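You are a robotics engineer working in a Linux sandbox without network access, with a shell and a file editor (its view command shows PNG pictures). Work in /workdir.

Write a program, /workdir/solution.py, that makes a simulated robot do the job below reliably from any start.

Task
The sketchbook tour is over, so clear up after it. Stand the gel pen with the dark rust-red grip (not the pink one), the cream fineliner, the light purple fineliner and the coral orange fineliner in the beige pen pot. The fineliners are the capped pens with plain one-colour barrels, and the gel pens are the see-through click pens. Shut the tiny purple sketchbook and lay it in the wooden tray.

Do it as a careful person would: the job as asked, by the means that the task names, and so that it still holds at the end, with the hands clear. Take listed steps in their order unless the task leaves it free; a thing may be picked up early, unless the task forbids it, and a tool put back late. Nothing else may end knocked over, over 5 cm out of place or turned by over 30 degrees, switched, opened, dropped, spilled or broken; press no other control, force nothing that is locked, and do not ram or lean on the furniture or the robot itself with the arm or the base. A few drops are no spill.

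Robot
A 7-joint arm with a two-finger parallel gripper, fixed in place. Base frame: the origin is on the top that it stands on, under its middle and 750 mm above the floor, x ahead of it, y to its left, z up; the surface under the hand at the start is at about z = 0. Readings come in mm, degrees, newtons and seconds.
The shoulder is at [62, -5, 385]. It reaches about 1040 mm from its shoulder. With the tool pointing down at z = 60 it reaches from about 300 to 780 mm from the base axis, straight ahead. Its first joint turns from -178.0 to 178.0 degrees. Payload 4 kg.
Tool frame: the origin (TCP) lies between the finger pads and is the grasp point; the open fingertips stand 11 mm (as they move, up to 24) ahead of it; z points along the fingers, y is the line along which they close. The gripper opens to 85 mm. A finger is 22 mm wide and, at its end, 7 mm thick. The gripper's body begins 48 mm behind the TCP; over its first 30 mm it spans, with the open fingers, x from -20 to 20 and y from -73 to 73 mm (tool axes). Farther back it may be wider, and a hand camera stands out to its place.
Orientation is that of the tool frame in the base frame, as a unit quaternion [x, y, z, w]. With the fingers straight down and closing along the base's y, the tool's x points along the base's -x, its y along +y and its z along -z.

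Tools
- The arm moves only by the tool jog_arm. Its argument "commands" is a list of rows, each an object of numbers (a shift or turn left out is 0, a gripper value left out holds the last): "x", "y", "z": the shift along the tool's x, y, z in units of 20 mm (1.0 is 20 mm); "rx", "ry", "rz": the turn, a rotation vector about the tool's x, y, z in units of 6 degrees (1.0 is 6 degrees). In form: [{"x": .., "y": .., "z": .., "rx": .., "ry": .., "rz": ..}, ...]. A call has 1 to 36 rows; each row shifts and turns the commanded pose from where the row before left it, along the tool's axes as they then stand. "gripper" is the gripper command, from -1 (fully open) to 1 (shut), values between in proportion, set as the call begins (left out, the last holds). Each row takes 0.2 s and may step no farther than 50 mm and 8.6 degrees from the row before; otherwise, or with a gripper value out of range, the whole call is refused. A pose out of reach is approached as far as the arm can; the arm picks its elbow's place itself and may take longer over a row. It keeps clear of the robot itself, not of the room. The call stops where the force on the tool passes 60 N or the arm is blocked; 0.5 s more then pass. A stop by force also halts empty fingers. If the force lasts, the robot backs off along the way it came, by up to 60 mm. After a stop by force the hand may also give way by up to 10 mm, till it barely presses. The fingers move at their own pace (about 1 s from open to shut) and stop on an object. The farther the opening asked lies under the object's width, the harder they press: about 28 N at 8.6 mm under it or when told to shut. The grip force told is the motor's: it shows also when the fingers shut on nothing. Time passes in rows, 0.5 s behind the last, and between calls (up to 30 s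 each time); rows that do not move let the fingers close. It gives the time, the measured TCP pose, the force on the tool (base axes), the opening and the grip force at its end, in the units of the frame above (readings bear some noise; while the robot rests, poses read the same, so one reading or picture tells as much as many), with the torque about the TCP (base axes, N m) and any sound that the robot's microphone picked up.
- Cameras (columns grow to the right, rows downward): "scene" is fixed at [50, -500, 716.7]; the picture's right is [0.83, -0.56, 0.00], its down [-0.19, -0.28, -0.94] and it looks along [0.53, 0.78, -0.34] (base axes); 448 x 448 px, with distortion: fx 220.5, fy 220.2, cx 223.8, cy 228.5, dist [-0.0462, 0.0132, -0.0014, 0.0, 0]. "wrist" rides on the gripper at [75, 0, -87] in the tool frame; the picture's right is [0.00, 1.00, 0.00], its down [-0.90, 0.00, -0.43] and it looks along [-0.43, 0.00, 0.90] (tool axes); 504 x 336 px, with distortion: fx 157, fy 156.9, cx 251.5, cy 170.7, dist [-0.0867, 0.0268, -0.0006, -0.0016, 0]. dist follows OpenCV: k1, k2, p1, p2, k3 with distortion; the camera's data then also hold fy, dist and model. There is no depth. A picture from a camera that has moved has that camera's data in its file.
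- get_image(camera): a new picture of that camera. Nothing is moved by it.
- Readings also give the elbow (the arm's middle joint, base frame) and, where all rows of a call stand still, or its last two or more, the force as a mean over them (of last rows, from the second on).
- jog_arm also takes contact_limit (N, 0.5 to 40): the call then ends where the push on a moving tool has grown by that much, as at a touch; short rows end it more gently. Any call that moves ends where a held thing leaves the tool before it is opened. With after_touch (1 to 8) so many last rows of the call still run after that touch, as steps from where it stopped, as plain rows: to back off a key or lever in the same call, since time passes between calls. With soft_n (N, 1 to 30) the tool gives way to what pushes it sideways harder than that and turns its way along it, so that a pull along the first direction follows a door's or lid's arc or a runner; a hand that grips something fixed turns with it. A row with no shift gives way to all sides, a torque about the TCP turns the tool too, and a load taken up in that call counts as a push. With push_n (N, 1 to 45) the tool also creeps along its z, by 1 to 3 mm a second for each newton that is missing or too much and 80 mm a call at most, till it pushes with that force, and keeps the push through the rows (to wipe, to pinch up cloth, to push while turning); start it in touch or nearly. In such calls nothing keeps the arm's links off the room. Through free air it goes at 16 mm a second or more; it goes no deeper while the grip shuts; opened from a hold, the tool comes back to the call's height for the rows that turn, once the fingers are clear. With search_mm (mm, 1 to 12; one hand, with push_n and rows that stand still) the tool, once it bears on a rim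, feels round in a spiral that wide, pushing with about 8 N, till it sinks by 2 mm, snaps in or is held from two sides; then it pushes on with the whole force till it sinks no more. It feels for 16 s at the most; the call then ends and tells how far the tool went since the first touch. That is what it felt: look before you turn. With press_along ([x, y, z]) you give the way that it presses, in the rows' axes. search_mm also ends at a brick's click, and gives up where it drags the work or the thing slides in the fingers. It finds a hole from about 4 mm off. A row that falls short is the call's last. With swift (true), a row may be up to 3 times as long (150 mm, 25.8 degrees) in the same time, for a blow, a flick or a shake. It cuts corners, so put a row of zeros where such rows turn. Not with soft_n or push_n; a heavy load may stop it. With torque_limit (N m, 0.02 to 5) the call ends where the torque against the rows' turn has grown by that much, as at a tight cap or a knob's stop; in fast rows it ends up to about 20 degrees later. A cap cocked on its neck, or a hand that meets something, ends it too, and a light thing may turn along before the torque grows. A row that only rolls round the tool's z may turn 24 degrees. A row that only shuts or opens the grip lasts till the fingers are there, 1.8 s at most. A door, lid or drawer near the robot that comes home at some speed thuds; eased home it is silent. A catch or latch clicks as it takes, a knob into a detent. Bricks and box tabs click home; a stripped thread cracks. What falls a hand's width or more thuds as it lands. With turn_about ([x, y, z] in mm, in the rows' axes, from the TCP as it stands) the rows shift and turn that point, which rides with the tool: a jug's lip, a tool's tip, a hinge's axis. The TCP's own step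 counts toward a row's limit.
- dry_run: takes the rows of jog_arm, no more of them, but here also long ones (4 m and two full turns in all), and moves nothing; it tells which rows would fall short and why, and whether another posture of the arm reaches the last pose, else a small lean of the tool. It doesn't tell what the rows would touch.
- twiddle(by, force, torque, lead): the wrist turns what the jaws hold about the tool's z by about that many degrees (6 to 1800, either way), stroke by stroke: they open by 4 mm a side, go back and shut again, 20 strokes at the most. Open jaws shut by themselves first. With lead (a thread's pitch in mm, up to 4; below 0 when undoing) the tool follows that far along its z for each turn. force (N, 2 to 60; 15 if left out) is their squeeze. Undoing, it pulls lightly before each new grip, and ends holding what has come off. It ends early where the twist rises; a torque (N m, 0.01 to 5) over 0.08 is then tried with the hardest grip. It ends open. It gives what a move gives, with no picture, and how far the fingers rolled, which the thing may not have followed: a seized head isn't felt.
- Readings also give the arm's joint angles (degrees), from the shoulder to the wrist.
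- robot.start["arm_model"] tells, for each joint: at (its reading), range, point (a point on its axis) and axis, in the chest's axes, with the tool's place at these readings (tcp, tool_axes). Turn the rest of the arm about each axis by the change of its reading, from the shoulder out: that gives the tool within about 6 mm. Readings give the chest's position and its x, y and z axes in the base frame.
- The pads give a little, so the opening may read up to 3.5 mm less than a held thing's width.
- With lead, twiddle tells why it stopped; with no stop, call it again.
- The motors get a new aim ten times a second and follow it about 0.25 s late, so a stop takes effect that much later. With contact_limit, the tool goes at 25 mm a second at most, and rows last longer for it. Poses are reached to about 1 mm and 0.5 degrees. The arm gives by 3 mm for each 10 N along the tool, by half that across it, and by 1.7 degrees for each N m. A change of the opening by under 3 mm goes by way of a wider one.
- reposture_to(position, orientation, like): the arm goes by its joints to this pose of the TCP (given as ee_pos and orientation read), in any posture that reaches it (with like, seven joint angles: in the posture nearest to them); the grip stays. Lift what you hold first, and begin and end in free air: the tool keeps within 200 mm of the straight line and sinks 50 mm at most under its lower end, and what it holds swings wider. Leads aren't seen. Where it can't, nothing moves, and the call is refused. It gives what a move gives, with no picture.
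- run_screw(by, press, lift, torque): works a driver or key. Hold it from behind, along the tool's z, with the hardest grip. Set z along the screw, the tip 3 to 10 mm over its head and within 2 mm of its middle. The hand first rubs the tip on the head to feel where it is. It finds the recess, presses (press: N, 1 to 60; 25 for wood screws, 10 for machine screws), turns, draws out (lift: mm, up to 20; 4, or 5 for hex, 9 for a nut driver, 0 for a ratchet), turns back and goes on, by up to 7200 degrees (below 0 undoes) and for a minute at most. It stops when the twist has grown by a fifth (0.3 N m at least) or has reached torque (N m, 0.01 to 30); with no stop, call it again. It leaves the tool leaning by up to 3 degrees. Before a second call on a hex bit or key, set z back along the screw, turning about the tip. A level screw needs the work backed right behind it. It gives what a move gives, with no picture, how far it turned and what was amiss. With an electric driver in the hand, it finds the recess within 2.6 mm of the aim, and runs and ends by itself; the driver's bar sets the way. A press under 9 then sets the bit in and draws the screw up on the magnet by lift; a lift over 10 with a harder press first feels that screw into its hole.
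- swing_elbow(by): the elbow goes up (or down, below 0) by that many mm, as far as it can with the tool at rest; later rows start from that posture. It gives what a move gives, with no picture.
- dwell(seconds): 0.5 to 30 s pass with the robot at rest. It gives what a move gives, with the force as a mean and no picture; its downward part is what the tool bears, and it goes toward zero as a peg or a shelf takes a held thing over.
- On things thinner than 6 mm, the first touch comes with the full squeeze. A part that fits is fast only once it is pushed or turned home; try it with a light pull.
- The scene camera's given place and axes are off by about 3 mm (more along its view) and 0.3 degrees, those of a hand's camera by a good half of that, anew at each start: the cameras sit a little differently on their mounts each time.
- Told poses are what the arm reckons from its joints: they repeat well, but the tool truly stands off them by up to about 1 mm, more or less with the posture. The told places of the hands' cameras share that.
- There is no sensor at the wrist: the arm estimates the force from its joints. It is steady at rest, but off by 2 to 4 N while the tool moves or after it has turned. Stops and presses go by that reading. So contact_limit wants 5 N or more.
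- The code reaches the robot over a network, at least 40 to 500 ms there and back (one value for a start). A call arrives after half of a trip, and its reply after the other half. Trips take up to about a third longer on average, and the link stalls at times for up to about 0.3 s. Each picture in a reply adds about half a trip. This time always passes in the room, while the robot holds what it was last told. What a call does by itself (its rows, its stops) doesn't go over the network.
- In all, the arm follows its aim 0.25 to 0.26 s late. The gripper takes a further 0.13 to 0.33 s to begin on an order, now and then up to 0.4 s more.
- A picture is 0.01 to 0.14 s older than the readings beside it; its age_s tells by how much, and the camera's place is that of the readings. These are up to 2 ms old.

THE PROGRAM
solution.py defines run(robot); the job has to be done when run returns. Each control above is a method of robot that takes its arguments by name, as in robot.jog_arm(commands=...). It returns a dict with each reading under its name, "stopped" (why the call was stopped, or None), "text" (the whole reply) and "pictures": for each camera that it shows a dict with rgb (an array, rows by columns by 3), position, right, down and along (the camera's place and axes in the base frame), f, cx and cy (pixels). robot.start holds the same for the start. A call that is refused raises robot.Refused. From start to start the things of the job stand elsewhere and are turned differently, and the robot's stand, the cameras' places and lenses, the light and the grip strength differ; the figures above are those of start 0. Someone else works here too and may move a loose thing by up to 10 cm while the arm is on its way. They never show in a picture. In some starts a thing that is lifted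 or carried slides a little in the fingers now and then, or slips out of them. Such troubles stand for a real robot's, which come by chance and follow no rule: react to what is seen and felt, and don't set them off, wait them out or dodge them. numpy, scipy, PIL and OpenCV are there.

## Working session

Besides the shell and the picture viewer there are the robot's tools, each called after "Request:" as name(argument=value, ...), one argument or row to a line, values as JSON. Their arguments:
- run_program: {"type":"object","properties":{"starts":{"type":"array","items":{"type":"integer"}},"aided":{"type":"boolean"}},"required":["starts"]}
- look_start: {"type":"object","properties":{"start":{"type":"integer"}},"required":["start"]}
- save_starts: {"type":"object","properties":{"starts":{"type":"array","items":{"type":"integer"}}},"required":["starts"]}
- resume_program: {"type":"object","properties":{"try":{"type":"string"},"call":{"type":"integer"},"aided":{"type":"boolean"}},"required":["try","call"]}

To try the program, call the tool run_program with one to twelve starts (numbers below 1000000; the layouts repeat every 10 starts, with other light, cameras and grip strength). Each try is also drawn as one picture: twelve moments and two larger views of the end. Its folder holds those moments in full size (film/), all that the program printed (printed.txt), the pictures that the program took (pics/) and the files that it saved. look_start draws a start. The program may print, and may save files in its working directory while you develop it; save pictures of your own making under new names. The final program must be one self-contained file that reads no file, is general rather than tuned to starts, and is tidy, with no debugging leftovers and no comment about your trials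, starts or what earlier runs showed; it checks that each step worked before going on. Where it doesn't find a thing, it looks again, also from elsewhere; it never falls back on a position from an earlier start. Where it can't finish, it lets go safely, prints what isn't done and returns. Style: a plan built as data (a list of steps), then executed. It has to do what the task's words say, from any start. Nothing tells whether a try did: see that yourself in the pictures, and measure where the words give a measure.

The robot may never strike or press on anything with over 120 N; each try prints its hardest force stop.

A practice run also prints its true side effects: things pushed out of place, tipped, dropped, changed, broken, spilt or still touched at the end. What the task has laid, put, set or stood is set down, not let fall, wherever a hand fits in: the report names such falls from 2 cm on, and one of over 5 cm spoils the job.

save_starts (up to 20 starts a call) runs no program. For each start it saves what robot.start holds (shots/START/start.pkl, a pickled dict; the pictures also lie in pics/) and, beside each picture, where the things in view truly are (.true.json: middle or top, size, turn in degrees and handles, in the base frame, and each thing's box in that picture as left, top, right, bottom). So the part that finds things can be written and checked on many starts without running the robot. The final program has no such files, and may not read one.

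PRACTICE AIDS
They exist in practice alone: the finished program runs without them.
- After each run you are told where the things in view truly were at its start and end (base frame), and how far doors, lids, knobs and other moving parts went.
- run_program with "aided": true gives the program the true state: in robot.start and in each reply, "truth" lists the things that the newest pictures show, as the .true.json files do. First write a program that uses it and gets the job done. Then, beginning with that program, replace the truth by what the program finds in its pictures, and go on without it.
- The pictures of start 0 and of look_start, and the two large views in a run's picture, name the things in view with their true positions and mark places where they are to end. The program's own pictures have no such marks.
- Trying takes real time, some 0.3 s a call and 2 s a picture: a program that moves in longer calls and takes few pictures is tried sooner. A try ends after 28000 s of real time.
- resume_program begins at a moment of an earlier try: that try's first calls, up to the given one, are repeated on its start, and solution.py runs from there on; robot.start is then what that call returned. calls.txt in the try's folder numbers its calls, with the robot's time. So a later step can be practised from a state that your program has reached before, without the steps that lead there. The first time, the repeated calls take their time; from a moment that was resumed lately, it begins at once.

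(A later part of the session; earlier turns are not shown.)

```bash
cd /workdir; ls; ls runs | tail -20; cat src/f_job.py
```

```text
dev
pics
runs
shots
solution.py
src
src_v1
start0
v
007_start25
007_start27
007_start28
008_start17
008_start18
008_start19
008_start25
008_start28
008_start30
009_start19
010_start100
010_start101
010_start102
010_start103
010_start104
010_start105
010_start106
010_start107
010_start108
010_start109
# ---------------------------------------------------------------- ways to handle the things

PEN_LEAN = 21.0


def raised(pose, height):
    return Pose(pose.position + height * UP, pose.axes)


def fingertips_at(point, axes, opening):
    """The pose that has the fingertips round the point, with their lowest edge at its height."""
    ahead = axes @ [0, 0, fingertip_reach(opening)]
    return Pose(point - ahead + FINGER_HALF_WIDTH * abs(axes[2, 0]) * UP, axes)


def crowding(view, clutter, point, azimuth, opening):
    """What it costs that other things lie where the fingers come down on both sides of the point."""
    def share(half_width, inner, outer):
        offsets = opening / 2 + np.linspace(inner, outer, 6)
        cells = lattice(np.linspace(-half_width, half_width, 10), np.r_[offsets, -offsets], 5)
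        return view.sample(clutter, Sighting(1, point, azimuth).at(cells)[None]).mean()

    return 900 * share(12, 1, 8) + 60 * share(16, 1, 13)


def pen_grasps(pen, found, view):
    """Ways to take the pen by one end, with the camera towards the other: look, hover, grip."""
    clutter, options = view.clutter(), []
    for end, (overhang, overhang_cost) in product((1, -1), pen.overhangs.items()):
        azimuth = found.azimuth + (0 if end == 1 else 180)
        opening = pen.opening if end == 1 else 22.0
        point = found.at([end * (overhang - pen.length / 2), 0, 0])
        cost = crowding(view, clutter, point, azimuth, opening) + overhang_cost + (0 if end == 1 else pen.flip_cost)
        for pitch in (0, 15, -15, 30):
            grip = fingertips_at(point, tool_axes(azimuth, pitch), opening)
            poses = [viewpoint(grip.axes, found.centre, 195), raised(grip, 24), grip]
            options.append(Option(cost + 4 * abs(pitch), poses, (opening, pen.length - overhang)))
    return options


def cover_strokes(found):
    """Ways to swing the cover shut with the closed fingers: look, hover, get behind it, follow its arc, press."""
    edge = BOOK.cover_point(found.cover, BOOK.cover_width)
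    path = [BOOK.cover_point(angle, 27) for angle in (90, 70, 50, 30, 18) if angle < max(found.cover, 30) + 25]
    if found.cover > 75:
        path.insert(0, np.array([min(edge[0], path[0][0]) - 10, 0, np.clip(edge[2] - 8, 1.5, 28)]))
    path = [at_height(path[0], 62)] + path + [np.array([5, 0, BOOK.thickness])]
    options = []
    for yaw, pitch in product((90, -90, 0, 180), (0, 20, -20, 35, -35)):
        axes = tool_axes(found.azimuth + yaw, pitch)
        corners = lattice((-FINGER_HALF_WIDTH, FINGER_HALF_WIDTH), (-7, 7), fingertip_reach(0)) @ axes.T
        lead = corners @ (heading(found.azimuth) - UP)
        contact = corners[lead > lead.max() - 0.5].mean(axis=0)
        poses = [viewpoint(axes, found.centre, 200)] + [Pose(point - contact, axes) for point in found.at(path)]
        options.append(Option(3 * abs(pitch) * (1 if yaw % 180 else 2) + (0 if yaw % 180 else 10), poses, None))
    return options


def book_grasps(found, view, pitch_costs):
    """Ways to take the shut book, best by spine and fore-edge, which holds both halves: look, hover, grip."""
    clutter, options = view.clutter(), []
    for yaw in (90, -90, 0, 180):
        width = 2 * BOOK.half[0 if yaw % 180 else 1]
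        cost = crowding(view, clutter, found.centre, found.azimuth + yaw, width + 10) + (0 if yaw % 180 else 250)
        for pitch, pitch_cost in pitch_costs.items():
            grip = fingertips_at(found.centre, tool_axes(found.azimuth + yaw, pitch), width + 10)
            poses = [viewpoint(grip.axes, found.centre, 190), raised(grip, 45), grip]
            options.append(Option(cost + pitch_cost, poses, (width, pitch)))
    return options


def tray_drops(found, pitch, width):
    """Ways to lay the book in the tray: look, hover, set down."""
    options = []
    for along, yaw in product((0, -22, 22, -42, 42), range(0, 360, 30)):
        down = fingertips_at(found.at([along, 0, TRAY.floor]), tool_axes(found.azimuth + yaw, pitch), width)
        poses = [viewpoint(down.axes, found.centre, 300), raised(down, 45), down]
        options.append(Option(abs(along) + (20 if yaw % 90 else 0), poses, None))
    return options


# ---------------------------------------------------------------- the job

Held = namedtuple("Held", "thing pose opening")
SAFE_HEIGHT = 170.0
ATTEMPTS = 6


class Job:
    def __init__(self, robot):
        self.arm = Arm(robot)
        self.eyes = Eyes(robot, self.arm)
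        self.held = None
        self.failed_grips = []

    def survey(self, thing):
        self.eyes.locate(thing)

    def approach(self, thing, options_for, opening):
        """Finds the thing and hovers over it; gives the chosen option, fitted to the latest sighting."""
        arm, eyes = self.arm, self.eyes
        for attempt in range(4):
            found, view = (eyes.known[thing], None) if self.held and not attempt else eyes.locate(thing)
            options = [option._replace(cost=option.cost + 150 * self.failures_at(option.poses[-1]))
                       for option in options_for(found, view)]
            option, joints = arm.choose(options, opening)
            arm.travel(option.poses[0], joints)
            again = eyes.confirm(thing, eyes.look())
            if not again or abs(twist := wrapped(again.azimuth - found.azimuth, 180)) > 10:
                continue
            spin = turn("z", twist)
            poses = [Pose(again.centre + spin @ (pose.position - found.centre), spin @ pose.axes)
                     for pose in option.poses]
            if not self.held:
                arm.grip(opening)
            arm.move(poses[1])
            if eyes.stays(thing):
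                return option._replace(poses=poses[2:])
            arm.move(poses[0])
            if not self.held:
                arm.grip(FULL_OPENING)
        raise Setback(f"the {thing.name} does not stay where it was seen")

    def failures_at(self, grip):
        return sum(apart(grip.position, failed.position) < 10 and abs(grip.axes[:, 1] @ failed.axes[:, 1]) > 0.9
                   for failed in self.failed_grips)

    def pick(self, thing, grip, opening, widths, gap=1.5, shut_to=0.0):
        """Feels for the surface, shuts the fingers by the gap above it, checks the width and lifts the thing."""
        arm = self.arm
        if abs(arm.opening - opening) > 1.5:
            arm.grip(opening)
        arm.move(raised(grip, 20))
        arm.feel(raised(grip, -8))
        arm.shift((gap + fingertip_reach(np.mean(widths)) - fingertip_reach(opening)) * UP)
        arm.grip(shut_to)
        if not widths[0] < (width := arm.opening) < widths[1]:
            self.failed_grips.append(grip)
            arm.grip(opening)
            raise Setback(f"the fingers shut to {width:.0f} mm, which is not the {thing.name}")
        self.held = Held(thing, arm.pose, opening)
        self.eyes.load_outline = HAND_WITH_BOOK if thing is BOOK else HAND_WITH_PEN
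        arm.shift(15 * UP, step=8)
        arm.shift(60 * UP, step=20)

    def release(self, opening):
        self.arm.grip(opening)
        self.held, self.eyes.load_outline, self.arm.load = None, None, np.zeros((0, 4))

    def take_pen(self, pen):
        """Picks the pen up; gives its free tip and its direction in the tool frame."""
        option = self.approach(pen, lambda found, view: pen_grasps(pen, found, view), pen.opening)
        (grip,), (opening, reach) = option.poses, option.detail
        self.pick(pen, grip, opening, (5.5, 16.5))
        way = grip.axes.T @ heading(azimuth_of(grip.axes[:, 0]))
        tip = np.array([0, 0, 20.0]) + reach * way
        self.arm.load = np.c_[tip - np.array([[0], [30], [60]]) * way, np.full(3, 8.0)]
        return tip, way

    def pen_contrast(self, view, tip, way, backs):
        """How plainly the held pen shows at these distances from its tip."""
        pose = self.arm.pose
        points = (tip - np.array(backs)[:, None] * way) @ pose.axes.T + pose.position
        return view.stripe(points, 9 * pose.axes[:, 1])

    def insertions(self, tip, way, lane):
        """Ways to put the held pen in the pot, leaning away from the hand: stand off, above, inside, down."""
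        eyes, pot, options = self.eyes, self.eyes.known[POT], []
        pitch = PEN_LEAN - 90 + np.degrees(np.arctan2(way[2], way[0]))
        for azimuth in range(0, 360, 15):
            if eyes.lean is None:
                cost = sum(max(0, 220 - apart(pot.centre + 55 * heading(azimuth), found.centre))
                           for thing, found in eyes.known.items() if thing in (BOOK, TRAY))
            else:
                cost = 4 * abs(wrapped(azimuth - eyes.lean))
            cost += 0 if eyes.on_desk(pot.centre - 140 * heading(azimuth)) else 60
            axes = tool_axes(azimuth + 180, pitch)
            points = pot._replace(azimuth=azimuth).at([[-95, 0, 122], [-12, lane, 112], [-15, lane, 55],
                                                       [-16, lane, POT.floor + 3]])
            options.append(Option(cost, [Pose(point - axes @ tip, axes) for point in points], azimuth))
        return options

    def insert_pen(self, tip, way, lane):
        """Lowers the held pen to the pot's floor; gives the pose to draw back to."""
        arm, eyes = self.arm, self.eyes
        for aside in (lane, lane, lane / 3, -lane / 2):
            option, joints = arm.choose(self.insertions(tip, way, aside), arm.opening, ignoring=("pot", "pens"))
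            stand_off, above, inside, down = option.poses
            arm.travel(stand_off, joints)
            view = eyes.look()
            if self.pen_contrast(view, tip, way, max(12, tip[0] - 117) + np.arange(5)) < 0.04:
                raise Setback("the pen has swung round in the fingers")
            if eyes.pot_stays(view):
                eyes.note_pens(option.detail)
                arm.move(above, step=20)
                if not arm.jog([inside], 5, contact_limit=7):
                    arm.feel(down)
                    if self.pen_contrast(eyes.look(), tip, way, range(25, 50, 3)) < 0.09:  # The pot hides it.
                        return stand_off
                if arm.opening < 4:
                    raise Setback("the pen slipped out of the fingers")
                arm.move(above, step=15)
                arm.move(stand_off)
            eyes.locate(POT)
        raise Setback("the pen does not go into the pot")

    def stand_pen(self, pen, lane):
        arm, eyes = self.arm, self.eyes
        if POT not in eyes.known:
            eyes.locate(POT)
        try:
            tip, way = self.take_pen(pen)
        except Missing:
            if eyes.in_pot(pen):
                return
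            raise
        stand_off = self.insert_pen(tip, way, lane)
        self.release(arm.opening + 12)
        arm.shift(15 * UP - 40 * arm.pose.axes[:, 2], step=15)
        arm.move(stand_off)
        arm.grip(FULL_OPENING)
        if not (pen.stands_in(eyes.known[POT], eyes.look()) or eyes.in_pot(pen)):
            raise Setback(f"the {pen.name} does not show in the pot")

    def shut_book(self):
        arm = self.arm
        behind, *arc, home = self.approach(BOOK, lambda found, view: cover_strokes(found), 0).poses
        if arm.feel(behind) and not BOOK.is_shut(self.eyes.known[BOOK]):
            self.failed_grips.append(home)
            raise Setback("the fingers met something on their way behind the cover")
        arm.jog(arc, 2.5, contact_limit=8)
        arm.feel(raised(home, -5))
        gap = arm.pose.position[2] - home.position[2]
        arm.shift(70 * UP, step=15)
        arm.grip(FULL_OPENING)
        if not BOOK.is_shut(self.eyes.locate(BOOK)[0]) or gap > 3:
            raise Setback("the cover is still open")

    def take_book(self):
        """Picks the shut book up in a way that also suits the tray; gives its width and the hand's pitch."""
        arm, eyes = self.arm, self.eyes
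        tray, pitch_costs = eyes.known.get(TRAY) or eyes.locate(TRAY)[0], {}
        for pitch in (0, 15, -15, 28, -28, 40):
            with suppress(OutOfReach):
                pitch_costs[pitch] = 4 * abs(pitch) + arm.choose(tray_drops(tray, pitch, 38), 50)[0].cost
        option = self.approach(BOOK, lambda found, view: book_grasps(found, view, pitch_costs), 48)
        if not BOOK.is_shut(eyes.known[BOOK]):
            self.recover()
            self.shut_book()
            raise Setback("the sketchbook had to be shut again")
        (grip,), (width, pitch) = option.poses, option.detail
        # A low and gentle grip catches the back cover and does not lever the front one up.
        self.pick(BOOK, grip, width + 10, (width - 3.5, width + 5), gap=-0.3, shut_to=width - 4.5)
        arm.load = np.array([[0, 0, 10, 28.0]])
        return width, pitch

    def lay_book(self):
        arm, eyes = self.arm, self.eyes
        width, pitch = self.take_book()
        to_charm = self.held.pose.axes.T @ heading(eyes.known[BOOK].azimuth + BOOK.charm_azimuth)
        (down,) = self.approach(TRAY, lambda found, view: tray_drops(found, pitch, width), width + 10).poses
        slant = UP + 0.7 * down.axes @ to_charm  # Coming in aslant trails the dangling charm out from under the book.
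        arm.move(Pose(down.position + 20 * slant, down.axes), step=10)
        arm.feel(Pose(down.position - 4 * slant, down.axes))
        if arm.pose.position[2] > down.position[2] + 12:
            raise Setback("the sketchbook met something above the tray's floor")
        self.release(width + 10)
        arm.shift(70 * UP, step=15)
        arm.grip(FULL_OPENING)
        eyes.expect(BOOK, down.position, surely=True)
        book, tray = eyes.locate(BOOK)[0], eyes.locate(TRAY)[0]
        if not (BOOK.is_shut(book) and TRAY.holds(tray, book.centre, BOOK.half[0])):
            raise Setback("the sketchbook does not lie shut in the tray")

    def recover(self):
        """Lifts the hand clear and frees it; a thing that it still holds goes back where it was taken from."""
        arm = self.arm
        if self.held:
            arm.grip(0)
            if arm.opening < 4:
                self.eyes.expect(self.held.thing, arm.pose.position, surely=False)
                self.release(20)
        lowest = arm.pose.position[2] + np.min(arm.load[:, :3] @ arm.pose.axes[2], initial=0)
        arm.jog([raised(arm.pose, max(0.0, SAFE_HEIGHT - lowest))])
        if self.held:
            _, pose, opening = self.held
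            option, joints = arm.choose([Option(0, [raised(pose, 130), pose], None)], opening)
            arm.travel(option.poses[0], joints)
            arm.feel(pose)
            self.release(opening)
            arm.shift(130 * UP)
        arm.grip(FULL_OPENING)


# ---------------------------------------------------------------- the plan

Step = namedtuple("Step", "aim action arguments")
# Each pen has a lane of its own in the pot: so many mm beside the middle.
PLAN = [
    Step("find the pen pot", Job.survey, (POT,)),
    Step("find the tray", Job.survey, (TRAY,)),
    Step("find the sketchbook", Job.survey, (BOOK,)),
    Step("stand the rust-red gel pen in the pot", Job.stand_pen, (GEL_PEN, -6.5)),
    Step("stand the cream fineliner in the pot", Job.stand_pen, (CREAM_PEN, 6.0)),
    Step("stand the light purple fineliner in the pot", Job.stand_pen, (PURPLE_PEN, -17.0)),
    Step("stand the coral fineliner in the pot", Job.stand_pen, (CORAL_PEN, 17.0)),
    Step("shut the sketchbook", Job.shut_book, ()),
    Step("lay the sketchbook in the tray", Job.lay_book, ()),
    Step("press its cover home", Job.shut_book, ()),
    Step("take the hand clear", Job.recover, ()),
]


def carry_out(job, step):
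    """Tries a step until it works; tells whether it did."""
    for _ in range(ATTEMPTS):
        try:
            if job.held:
                job.recover()
            step.action(job, *step.arguments)
            return True
        except Setback as setback:
            print(f"Setback in '{step.aim}': {setback}")
            with suppress(Setback):
                job.recover()
    return False


def run(robot):
    job = Job(robot)
    undone = [step.aim for step in PLAN if not carry_out(job, step)]
    print("Not done: " + "; ".join(undone) if undone else "All done.")
```

```bash
cd /workdir; cat src/a_head.py src/b_arm.py
```

```text
"""Clears the desk: four pens go into the pen pot, the tiny sketchbook is shut and laid in the tray.

Lengths are in mm and angles in degrees, in the robot's base frame unless a name says otherwise.
"""
from collections import namedtuple
from contextlib import suppress
from itertools import product

import cv2
import numpy as np
from scipy import ndimage
from scipy.optimize import minimize
from scipy.spatial.transform import Rotation

UP = np.array([0.0, 0.0, 1.0])


class Setback(Exception):
    """An attempt did not work out; the step may be tried again."""


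class OutOfReach(Setback):
    """No posture or way was found; nothing has moved."""


class Missing(Setback):
    """A thing was not found anywhere on the desk."""


def heading(azimuth):
    """Level unit vector(s) of the given azimuth(s)."""
    angle = np.radians(azimuth)
    return np.stack([np.cos(angle), np.sin(angle), np.zeros_like(angle)], -1)


def azimuth_of(vector):
    return float(np.degrees(np.arctan2(vector[1], vector[0])))


def at_height(point, z):
    return np.array([point[0], point[1], z], float)


def apart(a, b):
    """Level distance of two points."""
    return float(np.hypot(a[0] - b[0], a[1] - b[1]))


def wrapped(angle, period=360):
    """The equivalent angle that is nearest to zero."""
    return (angle + period / 2) % period - period / 2


def turn(axis, angle):
    return Rotation.from_euler(axis, angle, degrees=True).as_matrix()


def tool_axes(azimuth, pitch=0.0, roll=0.0):
    """Fingers down and the camera towards the azimuth; pitch swings the fingers to that side."""
    side = heading(azimuth)
    return np.column_stack([side, np.cross(-UP, side), -UP]) @ turn("y", pitch) @ turn("x", roll)


# ---------------------------------------------------------------- moving

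Pose = namedtuple("Pose", "position axes")
Option = namedtuple("Option", "cost poses detail")
Column = namedtuple("Column", "centre radius bottom top")
Wall = namedtuple("Wall", "point inward")

FULL_OPENING = 85.0
FINGER_HALF_WIDTH = 11.0
CLUTTER_HEIGHT = 45.0
STAND_BOX = np.array([[-100.0, -145.0, 0.0], [125.0, 220.0, 105.0]])
POLE_BEARING = 94.0  # The pole on the robot's own stand is in the upper arm's way from here on.
STRAIGHTEST_ELBOW = 8.0
# The hand as balls in the tool frame: x, y, z, radius.
HAND_BALLS = np.array([[82, 0, -102, 24], [-45, 0, -100, 22], [60, 30, -150, 25], [60, -30, -150, 25],
                       [0, 0, -70, 32], [0, 45, -62, 24], [0, -45, -62, 24], [0, 0, -110, 42],
                       [0, 0, -170, 45], [0, 0, -240, 48]], float)


def fingertip_reach(opening):
    """How far the fingertips stand ahead of the TCP at this opening."""
    return float(np.interp(opening, [0, 17, 35, 50, 65, 75, 85], [24.2, 24.2, 23.3, 21.4, 18.2, 15.2, 11.2]))


class Kinematics:
    """The arm's model, to choose postures and paths before moving."""

    def __init__(self, start):
        model, chest = start["arm_model"], np.array(start["chest position"])
        self.zero = np.array(model["at"])
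        self.limits = np.array(model["range"], float)
        self.limits[0, 1], self.limits[3, 0] = POLE_BEARING, STRAIGHTEST_ELBOW
        self.points = np.array(model["point"]) + chest
        self.axes = np.array(model["axis"]) / np.linalg.norm(model["axis"], axis=1, keepdims=True)
        self.tool = Pose(np.array(model["tcp"]) + chest,
                         Rotation.from_matrix(np.array(model["tool_axes"]).T).as_matrix())
        self.base = at_height(self.points[0], 0)

    def forward(self, joints):
        """The tool's pose, and a point and the axis of every joint."""
        total, shift, points, axes = np.eye(3), np.zeros(3), [], []
        turns = Rotation.from_rotvec(self.axes * (joints - self.zero)[:, None], degrees=True).as_matrix()
        for point, axis, own in zip(self.points, self.axes, turns):
            points.append(total @ point + shift)
            axes.append(total @ axis)
            shift = shift + total @ (point - own @ point)
            total = total @ own
        return Pose(total @ self.tool.position + shift, total @ self.tool.axes), np.array(points), np.array(axes)

    def solve(self, pose, seed, free=(0, 1, 3, 4, 5, 6)):
        """Joints near the seed that give the pose, or None. With three free joints, only the wrist is placed."""
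        joints, free = np.array(seed, float), list(free)
        hand_length = np.linalg.norm(self.tool.position - self.points[5])
        for _ in range(40):
            now, points, axes = self.forward(joints)
            if len(free) == 3:
                error = (pose.position - hand_length * pose.axes[:, 2] - points[5]) / 300
                slope = np.cross(axes, points[5] - points).T[:, free] / 300
            else:
                error = np.r_[(pose.position - now.position) / 300,
                              Rotation.from_matrix(pose.axes @ now.axes.T).as_rotvec()]
                slope = np.vstack([np.cross(axes, now.position - points).T / 300, axes.T])[:, free]
            if np.linalg.norm(error) < 2e-3:
                return joints
            step = np.linalg.solve(slope.T @ slope + 1e-3 * np.eye(len(free)), slope.T @ error)
            joints[free] += np.degrees(step * min(1.0, 0.4 / (np.abs(step).max() + 1e-9)))
        return None

    def postures(self, pose):
        """Postures with the elbow well up that give the pose."""
        bearing = azimuth_of(pose.position - 300 * pose.axes[:, 2] - self.base)
        for swivel in (0, -20, 20, -40, 40):
            arm = self.solve(pose, [bearing, 45, swivel, 85, 0, 0, 0], free=(0, 1, 3))
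            if arm is None:
                return
            rest = self.forward(arm)[0].axes.T @ pose.axes
            a, b, c = Rotation.from_matrix(rest).as_euler("ZYZ", degrees=True)
            for wrist in ([-a, -b, -c], [180 - a, b, 180 - c]):
                joints = self.solve(pose, np.r_[arm[:4], wrapped(np.array(wrist))])
                if joints is not None:
                    yield joints

    def margin(self, joints):
        return min((joints - self.limits[:, 0]).min(), (self.limits[:, 1] - joints).min())


class Arm:
    """Moves the tool, clear of the tall things that it has been told of."""

    def __init__(self, robot):
        self.robot = robot
        self.state = robot.start
        self.model = Kinematics(robot.start)
        self.obstacles, self.wall = {}, None
        self.load = np.zeros((0, 4))

    @property
    def pose(self):
        return Pose(np.array(self.state["ee_pos"], float), Rotation.from_quat(self.state["orientation"]).as_matrix())

    @property
    def joints(self):
        return np.array(self.state["joint angles"], float)

    @property
    def opening(self):
        return self.state["gripper_width"]

    def clearance(self, joints, opening, floor=None, ignoring=()):
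        """The least gap between hand, forearm and load and the obstacles."""
        pose, points, _ = self.model.forward(joints)
        half, tip = opening / 2, fingertip_reach(opening)
        fingers = [[0, side * (half + out), tip - back, radius]
                   for side in (-1, 1) for out, back, radius in ((2, 10, 12), (10, 36, 16), (20, 60, 20))]
        hand = np.vstack([HAND_BALLS, fingers, self.load])
        centres = np.vstack([hand[:, :3] @ pose.axes.T + pose.position, np.linspace(points[5], points[3], 5)])
        radii = np.r_[hand[:, 3], np.full(5, 52.0)]
        gaps = [np.linalg.norm(centres - np.clip(centres, *STAND_BOX), axis=1)]
        for column in (column for name, column in self.obstacles.items() if name not in ignoring):
            beside = np.linalg.norm(centres[:, :2] - column.centre[:2], axis=1) - column.radius
            beyond = np.maximum(centres[:, 2] - column.top, column.bottom - centres[:, 2])
            gaps.append(np.hypot(np.maximum(beside, 0), np.maximum(beyond, 0))
                        + np.minimum(np.maximum(beside, beyond), 0))
        if self.wall:
            gaps.append((centres - self.wall.point) @ self.wall.inward)
        if floor is not None:
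            gaps.append(centres[:, 2] - floor)
        return float((np.min(gaps, axis=0) - radii).min())

    def strain(self, joints, poses, opening, ignoring):
        """What it costs to run through the poses from this posture; infinite where that cannot be done."""
        worst = 0.0
        for pose in poses:
            joints = self.model.solve(pose, joints)
            if joints is None:
                return np.inf
            margin, gap = self.model.margin(joints), self.clearance(joints, opening, ignoring=ignoring)
            if margin < 5 or gap < 2:
                return np.inf
            worst = max(worst, 0.8 * abs(joints[2]) + 6 * max(0, 22 - margin)
                        + 4 * max(0, 18 - abs(joints[5])) + 4 * max(0, 25 - gap))
        return worst

    def choose(self, options, opening, ignoring=()):
        """The best of the options that can be carried out, and the posture to begin it in."""
        least, best = np.inf, None
        for option in sorted(options, key=lambda option: option.cost):
            if option.cost >= least:
                break
            for joints in self.model.postures(option.poses[0]):
                cost = option.cost + 0.12 * np.abs(joints - self.joints).sum()
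                if cost < least:
                    cost += self.strain(joints, option.poses, opening, ignoring)
                if cost < least:
                    least, best = cost, (option, joints)
        if best is None:
            raise OutOfReach("no clear posture reaches there")
        return best

    def jog(self, poses, step=30.0, **extras):
        """Runs straight through the poses, step mm a row; tells whether something stopped the move."""
        rows, here = [], self.pose
        for there in poses:
            shift = there.position - here.position
            spin = Rotation.from_matrix(here.axes.T @ there.axes).as_rotvec(degrees=True)
            count = int(max(1, np.ceil(np.linalg.norm(shift) / step), np.ceil(np.linalg.norm(spin) / 6)))
            for index in range(count):
                axes = here.axes @ Rotation.from_rotvec(spin * index / count, degrees=True).as_matrix()
                row = np.r_[axes.T @ shift / 20, spin / 6] / count
                rows.append(dict(zip(("x", "y", "z", "rx", "ry", "rz"), row.tolist())))
            here = there
        for first in range(0, len(rows), 36):
            self.state = self.robot.jog_arm(commands=rows[first:first + 36], **extras)
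            if self.state["stopped"]:
                return True
        return False

    def move(self, pose, step=30.0):
        for _ in range(3):
            if self.jog([pose], step):
                raise Setback(f"a move was stopped ({self.state['stopped']})")
            if np.linalg.norm(self.pose.position - pose.position) < 5:
                return
        raise Setback("a move fell short")

    def shift(self, offset, step=30.0):
        self.move(Pose(self.pose.position + offset, self.pose.axes), step)

    def feel(self, pose, force=6.0):
        """Creeps to the pose; tells whether it touched something on the way."""
        return self.jog([pose], 2.5, contact_limit=force)

    def grip(self, opening):
        command = float(np.clip(1 - 2 * opening / FULL_OPENING, -1, 1))
        self.state = self.robot.jog_arm(commands=[{}], gripper=command)

    def detour(self, joints, lift, pull):
        """The posture with the tool lifted and drawn in towards the base, or None."""
        pose = self.model.forward(joints)[0]
        inward = heading(azimuth_of(self.model.base - pose.position))
        found = self.model.solve(Pose(pose.position + lift * UP + pull * inward, pose.axes), joints, free=(0, 1, 3))
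        return found if found is not None and self.model.margin(found) > 1 else None

    def route(self, goal):
        """Postures that lead to the goal, over the clutter and round the obstacles."""
        def gap(joints):
            return self.clearance(joints, self.opening, CLUTTER_HEIGHT)

        start = self.joints
        wanted = min(30.0, gap(start) - 3, gap(goal) - 3)
        routes = [[goal]]
        for lift, pull in ((40, 0), (0, 80), (80, 30), (130, 50), (60, 160), (190, 80), (150, 200), (60, -100)):
            routes.append([self.detour((start + goal) / 2, lift, pull), goal])
            routes.append([self.detour(start, lift, pull), goal])
            routes.append([self.detour(goal, lift, pull), goal])
            routes.append([self.detour(start, lift, pull), self.detour(goal, lift, pull), goal])
        widest, best = -np.inf, None
        for stops in routes:
            if any(stop is None for stop in stops):
                continue
            least = min(gap(joints) for a, b in zip([start] + stops, stops)
                        for joints in np.linspace(a, b, 4 + int(np.abs(b - a).max() / 5)))
            if least >= wanted:
                return stops
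            if least > widest:
                widest, best = least, stops
        if widest < min(wanted, 2.0):
            raise OutOfReach("no clear way leads there")
        return best

    def travel(self, pose, goal):
        """Goes by the joints to the pose, ending in the goal posture."""
        stops = self.route(goal)
        for stop in stops[:-1]:
            self.reposture(self.model.forward(stop)[0], stop)
        self.reposture(pose, goal)

    def reposture(self, pose, joints, splits=4):
        """One move by the joints. A long or refused one is made in two halves, a short refused one straight."""
        span = np.abs(joints - self.joints)
        if span[:6].max() <= 70:
            with suppress(self.robot.Refused):
                self.state = self.robot.reposture_to(
                    position=pose.position.tolist(), like=joints.tolist(),
                    orientation=Rotation.from_matrix(pose.axes).as_quat().tolist())
                if self.state["stopped"]:
                    raise Setback(f"a move was stopped ({self.state['stopped']})")
                return
        if span.max() < 20 or not splits:
            self.move(pose)
            return
        middle = (self.joints + joints) / 2
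        self.reposture(self.model.forward(middle)[0], middle, splits - 1)
        self.reposture(pose, joints, splits - 1)
```

```bash
cd /workdir; cat src/e_eyes.py; cat dev/spy.py dev/book.py
```

```text
# ---------------------------------------------------------------- looking about

CAMERA = np.array([75.0, 0.0, -88.0])
SURVEY_HEIGHT = 360.0
WALL_STRIP = 105.0  # Along the desk's far edge there may be a wall, and tall things in front of it.


def viewpoint(axes, target, distance, off_axis=-3.0):
    """The pose with these axes from which the wrist camera sees the target, clear of the fingers."""
    return Pose(target - axes @ (CAMERA + distance * turn("y", off_axis)[:, 2]), axes)


def within(centre, radius):
    return lambda points: np.linalg.norm((points - centre)[..., :2], axis=-1) < radius


class Eyes:
    """Takes pictures, searches for things and remembers where they were last seen."""

    def __init__(self, robot, arm):
        self.robot, self.arm = robot, arm
        self.hand_shots, self.mount = [], np.zeros(3)
        self.load_outline, self.lean = None, None
        self.desk_seen = np.zeros(GRID.shape[:2], bool)
        self.desk = np.ones(GRID.shape[:2], np.uint8)
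        self.known, self.wide_views = {}, []
        pictures = robot.start["pictures"]
        self.take_in(View(pictures["scene"]))
        self.take_in(self.wrist_view(pictures["wrist"]))

    def wrist_view(self, picture):
        is_open = self.arm.opening > FULL_OPENING - 1
        if is_open and len(self.hand_shots) < 8:
            self.hand_shots.append((picture, self.arm.pose))
            self.mount = mount_error(self.hand_shots)
        hidden = OPEN_HAND if is_open else WORKING_HAND if self.load_outline is None else self.load_outline
        return View(picture, self.arm.pose.axes @ self.mount, hidden)

    def look(self):
        return self.wrist_view(self.robot.get_image(camera="wrist")["pictures"]["wrist"])

    def on_desk(self, points):
        cells = np.clip(np.round((points - GRID[0, 0]) / CELL), 0, len(GRID) - 1).astype(int)
        return self.desk[cells[..., 1], cells[..., 0]] > 0

    def take_in(self, view):
        """Learns from a wide view how far the desk goes and where the tall things stand."""
        self.wide_views.append((view, {}))
        self.desk_seen |= ndimage.binary_opening(view.sample(view.shows("desk"), GRID) > 0.6, iterations=4)
        if self.desk_seen.any():
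            hull = cv2.convexHull(cv2.findNonZero(self.desk_seen.astype(np.uint8)))
            self.desk = cv2.fillConvexPoly(np.zeros_like(self.desk), hull, 1)
            self.note_wall(*cv2.minAreaRect(hull))
        lamp = LAMP.find(view, self.on_desk) if self.known.get(LAMP, NOTHING).score < 0.95 else NOTHING
        if lamp.score > max(LAMP.sure, self.known.get(LAMP, NOTHING).score):
            self.note(LAMP, lamp)
        if POT in self.known:
            pot = POT.find(view, within(self.known[POT].centre, 130))
            if pot.score > POT.sure and apart(pot.centre, self.known[POT].centre) > 25:
                self.note(POT, pot)
        return view

    def note_wall(self, middle, size, angle):
        """Keeps the arm off the far long side of the desk, which is given as a rectangle of cells."""
        middle = GRID[0, 0] + CELL * at_height(middle, 0)
        inward = heading(angle + (90 if size[0] > size[1] else 0))
        inward *= np.copysign(1, inward @ (self.arm.model.base - middle))
        self.arm.wall = Wall(middle + (WALL_STRIP - CELL * min(size) / 2) * inward, inward)

    def note(self, thing, found):
        self.known[thing] = found
        if thing is LAMP:
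            self.arm.obstacles.update(post=Column(found.centre, 60, 0, 520), shade=Column(found.centre, 190, 390, 520))
        if thing is POT:
            self.arm.obstacles["pot"] = Column(found.centre, POT.radius, 0, POT.height)
            if self.lean is not None:
                self.note_pens(self.lean)
        return found

    def note_pens(self, lean):
        """Keeps the arm clear of pens that lean out of the pot towards this azimuth."""
        self.lean = lean
        self.arm.obstacles["pens"] = Column(self.known[POT].centre + 28 * heading(lean), 40, POT.height, 150)

    def expect(self, thing, point, surely):
        """Makes the next search for the thing begin under this point: from near by if sure, else from high up."""
        self.known[thing] = self.known[thing]._replace(score=float(surely), centre=at_height(point, 0))

    def look_at(self, target, height):
        bearing = azimuth_of(target - self.arm.model.base)
        options = []
        for pitch, yaw, off_axis, higher in product((0, 15, 30, 45), (0, -45, 45, -90, 90), (-3, 10), (0, 60)):
            distance = (height + higher) / np.cos(np.radians(pitch + off_axis))
            options.append(Option(2 * (pitch + abs(off_axis)) + 0.1 * abs(yaw) + higher,
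                                  [viewpoint(tool_axes(bearing + yaw, pitch), target, distance, off_axis)], None))
        option, joints = self.arm.choose(options, self.arm.opening)
        self.arm.travel(option.poses[0], joints)
        return self.take_in(self.look())

    def find(self, thing, view, allowed=None):
        found = thing.find(view, allowed or self.on_desk)
        if thing is not BOOK:
            return found
        if TRAY in self.known and TRAY.holds(self.known[TRAY], found.centre):
            found = BOOK.find(view, within(found.centre, 60), TRAY.floor)
        if BOOK in self.known and BOOK.is_shut(found):  # Shut, it looks the same either way round.
            before = self.known[BOOK].azimuth
            found = found._replace(azimuth=before + wrapped(found.azimuth - before, 180))
        return found

    def leads(self, thing):
        """What the latest wide views suggest, the likeliest first."""
        for view, results in self.wide_views[-6:]:
            if thing not in results:
                results[thing] = self.find(thing, view)
        leads = [results[thing] for _, results in self.wide_views[-6:] if results[thing].score > 0.45]
        return sorted(leads, key=lambda lead: -lead.score)

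    def spots(self, first):
        """Places to look at from high up: the given ones, then all of the desk that is within reach."""
        cells = GRID[::8, ::8][self.desk[::8, ::8] > 0]
        cells = cells[within(self.arm.model.base, 1000)(cells) & ~within(self.arm.model.base, 330)(cells)]
        middle = first[0] if first else cells.mean(axis=0)
        visited = []
        for spot in first + sorted(cells, key=lambda cell: apart(cell, middle)):
            if all(apart(spot, other) > 190 for other in visited):
                visited.append(spot)
        return visited

    def close_look(self, thing, lead):
        """Follows a lead from near by; gives the sighting and the view, or None."""
        for _ in range(3):
            view = self.look_at(lead.at(thing.body.mean(axis=0)), thing.look_height)
            found = self.find(thing, view)
            pens_hide_it = thing is POT and self.lean is not None and apart(found.centre, self.known[POT].centre) < 130
            sure = thing.sure * (0.7 if pens_hide_it else 1.0)
            if found.score < 0.8 * sure:
                break
            if apart(found.centre, lead.centre) < 60:
                return (self.note(thing, found), view) if found.score >= sure else None
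            lead = found
        return None

    def locate(self, thing):
        """Finds the thing afresh: where it was last, where wide views hint at it, or anywhere on the desk."""
        last = self.known.get(thing) or next((lead for lead in self.leads(thing) if lead.score > 0.85), None)
        with suppress(OutOfReach):
            if last and last.score and (result := self.close_look(thing, last)):
                return result
        self.take_in(View(self.robot.get_image(camera="scene")["pictures"]["scene"]))
        for spot in self.spots([lead.centre for lead in [last] + self.leads(thing) if lead]):
            with suppress(OutOfReach):
                lead = self.find(thing, self.look_at(spot, SURVEY_HEIGHT))
                if lead.score > 0.85 * thing.sure and (result := self.close_look(thing, lead)):
                    return result
        raise Missing(f"the {thing.name} is nowhere to be seen")

    def confirm(self, thing, view):
        """The thing as this view shows it, if it is still about where it was; else None."""
        last = self.known[thing]
        found = self.find(thing, view, within(last.centre, 130))
        if found.score < thing.sure:
            return None
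        self.note(thing, found)
        return found if apart(found.centre, last.centre) < 12 else None

    def stays(self, thing):
        """Whether the thing is still in its place, as far as that shows from right above it."""
        return self.look().share(thing.trace, self.known[thing].at(thing.body)[None])[0] > 0.7

    def pot_stays(self, view):
        """Whether a view from the side shows the pot in its place."""
        last = self.known[POT]
        found = self.find(POT, view, within(last.centre, 130))
        return found.score > 0.15 and apart(found.centre, last.centre) < 20

    def in_pot(self, pen):
        pot, view = self.locate(POT)
        return pen.stands_in(pot, view)


import pickle as _pk
np.set_printoptions(precision=1,suppress=True,linewidth=200)
class Spy:
    """dev only: logs calls and keeps pictures"""
    def __init__(s,robot):
        s.r=robot; s.start=robot.start; s.Refused=robot.Refused; s.last=robot.start; s.shots=[]; s.log=open('log.txt','w')
        for cam,pic in robot.start['pictures'].items(): s.keep(cam,robot.start)
    def keep(s,cam,r):
        s.shots.append({'pic':r['pictures'][cam],'truth':r.get('truth'),'p':np.array(s.last['ee_pos']),'R':Rotation.from_quat(s.last['orientation']).as_matrix(),'w':s.last['gripper_width'],'cam':cam})
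    def say(s,*a): print(*a,file=s.log,flush=True)
    def __getattr__(s,name):
        f=getattr(s.r,name)
        def call(**kw):
            try: r=f(**kw)
            except s.Refused as e:
                s.say(name,'REFUSED',e); raise
            if name=='get_image':
                s.keep(kw['camera'],r); s.say('  shot',len(s.shots)-1,kw['camera'])
            elif 'ee_pos' in r:
                s.last=r
                extra={k:v for k,v in r.items() if k not in ('stopped','text','time_s','ee_pos','orientation','wrist_force','moment','gripper_width','gripper_force','joint angles','elbow',"joints allow a turn about the tool's z of",'chest position','chest axes','truth','pictures')}
                s.say(' ',name[:3],{k:round(v,2) for k,v in kw.items() if k in('gripper','contact_limit')} or '',r['time_s'],r['ee_pos'],'F',r['wrist_force'],'w',r['gripper_width'],'q',np.round(r['joint angles']).astype(int),(r['stopped'] or '')[:90],{k[:30]:str(v)[:30] for k,v in extra.items() if k!='mean force' and not k.startswith('stopped in')} or '')
            return r
        return call
    def save(s): _pk.dump(s.shots,open('shots.pkl','wb'))
def _wrap(cls,name,fmt):
    f=getattr(cls,name)
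    def g(*a,**k):
        import time; t=time.process_time()
        r=f(*a,**k); SPY.say('   ',name,fmt(a,r),f'{time.process_time()-t:.1f}s'); return r
    setattr(cls,name,g)
_S=lambda r:f'{r.score:.2f} {r.centre} az {r.azimuth:.1f} c {r.cover:.0f}'
_wrap(Eyes,'find',lambda a,r:a[1].name+' '+_S(r))
_wrap(Eyes,'stays',lambda a,r:f'{a[1].name} {r}')
_wrap(Job,'pen_contrast',lambda a,r:f'{r:.3f}')
_wrap(Pen,'standing',lambda a,r:f'{a[0].name} {r:.2f}')
_wrap(Arm,'choose',lambda a,r:f'cost {r[0].cost:.0f} {r[0].detail} {r[1].round()}')
_co=carry_out
def carry_out(job,step):
    SPY.say('STEP',step.aim); return _co(job,step)
_print=print
def print(*a,**k):
    _print(*a,**k)
    if not k: SPY.say('PRINT',*a)
_run=run
def run(robot):
    global SPY
    SPY=Spy(robot)
    try: _run(SPY)
    finally: SPY.save()
exec(open('/workdir/dev/data.py').read())
import re,os
np.set_printoptions(precision=0)
for run in sys.argv[1:]:
    S=shots(os.path.basename(run)); L=open(run+'/log.txt').read().split('STEP lay')[1]; print('==',run)
    for l in L.splitlines()[1:]:
        if 'choose' in l and 'None' in l: continue
        m=re.match(r'\s+shot (\d+) wrist',l)
        if m:
            sh=S[int(m[1])]; T={t['name']:t for t in sh['truth'] or []}
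            c=T.get('tiny sketchbook cover')
            if c: print('   #',m[1],sh['R'].T@(np.array(c['centre'])-sh['p']),c['now'])
        elif l.startswith('  rep') and 'left' not in l: continue
        else: print(re.sub(r' q \[.*?\]','',l).replace('tiny sketchbook','book').replace('wooden ','').replace("'gripper': ",'g').replace("'contact_limit': ",'c')[:105])
```

```bash
cd /workdir; python dev/book.py runs/010_start102 | head -150; cat runs/010_start102/printed.txt | head -30
```

```text
== runs/010_start102
    find book 0.94 [580.1 292.2   0. ] az 45.6 c 0 1.2s
    choose cost 0 (np.float64(38.0), 0) [ 35.  56.   0.  76.   0.  48. -80.] 0.0s
    find book 0.95 [580.4 291.3   0. ] az 45.6 c 0 1.6s
  jog {g-0.13} 268.6 [533.2, 338.0, 101.5] F [0.8, 0.0, -1.0] w 47.9  
  jog  269.8 [580.6, 291.6, 66.8] F [-0.4, 0.6, -0.1] w 47.9  
    stays book True 0.0s
  jog  270.7 [581.5, 290.9, 42.1] F [0.3, 0.0, 0.1] w 47.9  
  jog {c6.0} 273.7 [580.5, 291.7, 21.4] F [-0.4, -0.7, -1.6] w 47.9 stopped in row 12: the force on the t
  jog  274.4 [580.8, 291.7, 22.1] F [-0.7, -0.8, -0.2] w 47.9  
  jog {g0.21} 275.6 [580.6, 291.7, 23.1] F [2.0, -0.9, 1.1] w 37.7  
  jog  276.7 [580.2, 291.7, 37.2] F [-0.5, 0.7, -0.8] w 36.7  
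  jog  278.9 [579.8, 291.4, 96.6] F [0.4, -0.3, -1.0] w 33.7 stopped in row 3: the held thing left the to
PRINT Setback in 'lay the sketchbook in the tray': a move was stopped (stopped in row 3: the held thing l
  jog {g1.0} 280.3 [579.8, 291.4, 96.6] F [0.2, 0.1, -0.9] w 0.0  
  jog {g0.53} 281.6 [579.8, 291.4, 96.5] F [0.1, -0.2, -1.0] w 20.1  
  jog  282.8 [579.6, 291.1, 170.6] F [-0.1, 0.3, -1.4] w 20.1  
  jog {g-1.0} 284.6 [579.9, 290.9, 170.6] F [-0.5, 0.5, -1.7] w 85.3  
  shot 36 scene
    find book 0.91 [578.2 290.5   0. ] az 46.9 c 111 1.2s
    find book 0.91 [578.7 289.5   0. ] az 45.0 c 109 1.2s
    find book 0.97 [579.6 290.1   0. ] az 45.1 c 115 0.9s
    find book 0.95 [580.4 292.2   0. ] az 45.8 c 0 1.3s
    find book 0.94 [580.1 292.2   0. ] az 45.6 c 0 1.3s
    find book 0.36 [514.9 200.7   0. ] az 90.2 c 68 0.5s
    find book 0.89 [575.9 291.7   0. ] az 43.6 c 0 1.3s
    find book 0.95 [575.3 290.9   0. ] az 43.6 c 0 1.3s
    choose cost 0 (np.float64(38.0), 0) [ 36.  56.   0.  77.   0.  48. -82.] 0.0s
    find book 0.95 [575.7 290.2   0. ] az 43.7 c 0 1.1s
  jog {g-0.13} 304.3 [530.5, 338.0, 101.6] F [-0.2, 0.2, -0.1] w 47.9  
  jog  305.4 [575.6, 290.3, 67.4] F [-0.3, 1.3, -0.9] w 47.9  
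    stays book True 0.0s
  jog  306.3 [576.5, 290.2, 41.4] F [0.0, 1.6, 0.5] w 47.9  
  jog {c6.0} 309.2 [575.8, 289.7, 21.3] F [0.2, -2.2, -0.3] w 47.9 stopped in row 11: the force on the to
  jog  310.0 [575.5, 289.6, 22.3] F [1.3, -2.1, -0.5] w 47.9  
  jog {g0.21} 311.4 [575.8, 289.8, 23.0] F [-0.3, -2.7, 1.6] w 37.1  
  jog  312.3 [575.8, 290.0, 37.5] F [0.5, -1.1, -0.5] w 37.1  
  jog  313.5 [575.2, 290.3, 97.1] F [0.6, -1.9, -0.6] w 37.1  
  rep  315.6 [338.7, 383.8, 205.0] F [-0.8, -1.2, 0.0] w 33.3 the held thing left the tool; the commanded
PRINT Setback in 'lay the sketchbook in the tray': a move was stopped (the held thing left the tool; the 
  jog {g1.0} 316.9 [340.0, 382.9, 205.1] F [-0.9, -2.7, -0.8] w 0.0  
  jog {g0.53} 318.3 [340.0, 382.9, 205.1] F [-0.7, -2.4, -1.1] w 20.1  
  jog  319.1 [340.0, 382.9, 205.1] F [-0.9, -2.4, -0.9] w 20.1  
  jog {g-1.0} 320.9 [340.0, 382.9, 205.1] F [-0.7, -1.8, -1.3] w 84.7  
  shot 41 scene
    find book 0.89 [575.9 291.7   0. ] az 43.6 c 0 1.4s
    find book 0.95 [575.3 290.9   0. ] az 43.6 c 0 1.1s
    find book 0.59 [349.4 300.9   5. ] az 197.9 c 18 0.7s
    find book 0.81 [353.9 305.6   5. ] az 12.7 c 0 1.6s
    find book 0.92 [354.1 304.1   5. ] az 13.0 c 0 0.8s
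    choose cost 960 (np.float64(38.0), 0) [  53.   45.    0.  104.    0.   32. -130.] 0.0s
    find book 0.92 [353.6 303.5   5. ] az 13.0 c 0 0.9s
  jog {g-0.13} 340.0 [339.0, 367.4, 106.8] F [-1.4, -2.2, -0.1] w 47.9  
  jog  341.1 [353.8, 303.2, 71.7] F [-0.3, -1.3, 0.7] w 47.9  
    stays book True 0.0s
  jog  342.1 [353.3, 303.8, 46.0] F [0.3, -1.4, 1.1] w 47.9  
  jog {c6.0} 344.9 [353.9, 304.1, 26.1] F [-0.5, 0.1, -0.2] w 47.9 stopped in row 11: the force on the to
  jog  345.6 [354.0, 304.2, 27.0] F [0.4, 0.4, 0.1] w 47.9  
  jog {g0.21} 346.8 [353.9, 304.0, 28.0] F [-0.5, -0.1, 2.1] w 36.7  
  jog  347.8 [353.6, 304.0, 41.7] F [0.3, -0.1, -2.2] w 36.7  
  jog  348.9 [353.7, 304.5, 102.9] F [-1.0, 0.1, -1.5] w 36.7  
    find tray 0.93 [374.3 356.6   0. ] az 65.8 c 0 0.2s
  jog  354.0 [374.4, 356.2, 72.6] F [-0.1, 0.1, -1.0] w 36.7  
    stays tray True 0.0s
  jog  355.3 [381.1, 343.8, 47.9] F [1.6, 1.2, -0.2] w 36.7  
  jog {c6.0} 357.9 [376.5, 355.0, 33.9] F [-1.1, -2.0, -0.7] w 36.7 stopped in row 10: the force on the t
  jog {g-0.13} 359.1 [376.0, 354.1, 32.8] F [-1.4, -1.6, -1.5] w 48.3  
  jog  360.7 [376.3, 353.0, 103.0] F [-0.2, -2.2, -1.4] w 48.3  
  jog {g-1.0} 362.2 [376.4, 353.7, 102.8] F [-1.8, -2.6, -1.4] w 85.3  
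    find book 0.92 [376.7 354.7   5. ] az 65.7 c 0 0.7s
    find tray 0.87 [374.1 357.7   0. ] az 65.5 c 0 0.2s
STEP press its cover home
    find book 0.91 [376.4 355.3   5. ] az 64.7 c 0 0.7s
    find book 0.90 [376.6 354.9   5. ] az 65.7 c 0 0.7s
  jog {g1.0} 374.8 [318.1, 382.4, 116.7] F [-2.5, -2.3, -1.4] w 0.0  
  jog  376.0 [373.5, 346.4, 90.6] F [-2.3, -1.8, -1.1] w 0.0  
    stays book True 0.0s
  jog {c6.0} 379.5 [373.1, 346.4, 59.3] F [1.2, 0.6, -0.2] w 0.0  
  jog {c8} 381.7 [376.4, 355.7, 46.5] F [-1.7, -1.0, -0.1] w 0.0  
  jog {c6.0} 383.6 [376.7, 354.2, 39.3] F [1.3, -0.6, 1.0] w 0.0 stopped in row 6: the force on the tool 
  jog  385.2 [375.8, 354.5, 109.3] F [1.6, 0.6, -1.8] w 0.0  
  jog {g-1.0} 387.1 [375.9, 354.6, 109.0] F [1.5, 0.8, -1.2] w 85.3  
    find book 0.91 [376.8 354.9   5. ] az 64.7 c 0 0.7s
STEP take the hand clear
  jog  391.2 [311.1, 351.3, 170.4] F [1.3, -0.5, -1.2] w 85.3  
  jog {g-1.0} 392.0 [311.0, 351.2, 170.0] F [1.4, -0.4, 0.0] w 85.3  
PRINT All done.
Setback in 'lay the sketchbook in the tray': a move was stopped (stopped in row 3: the held thing left the tool; the commanded pose is now the measured one)
Setback in 'lay the sketchbook in the tray': a move was stopped (the held thing left the tool; the commanded pose is now the measured one)
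All done.
```

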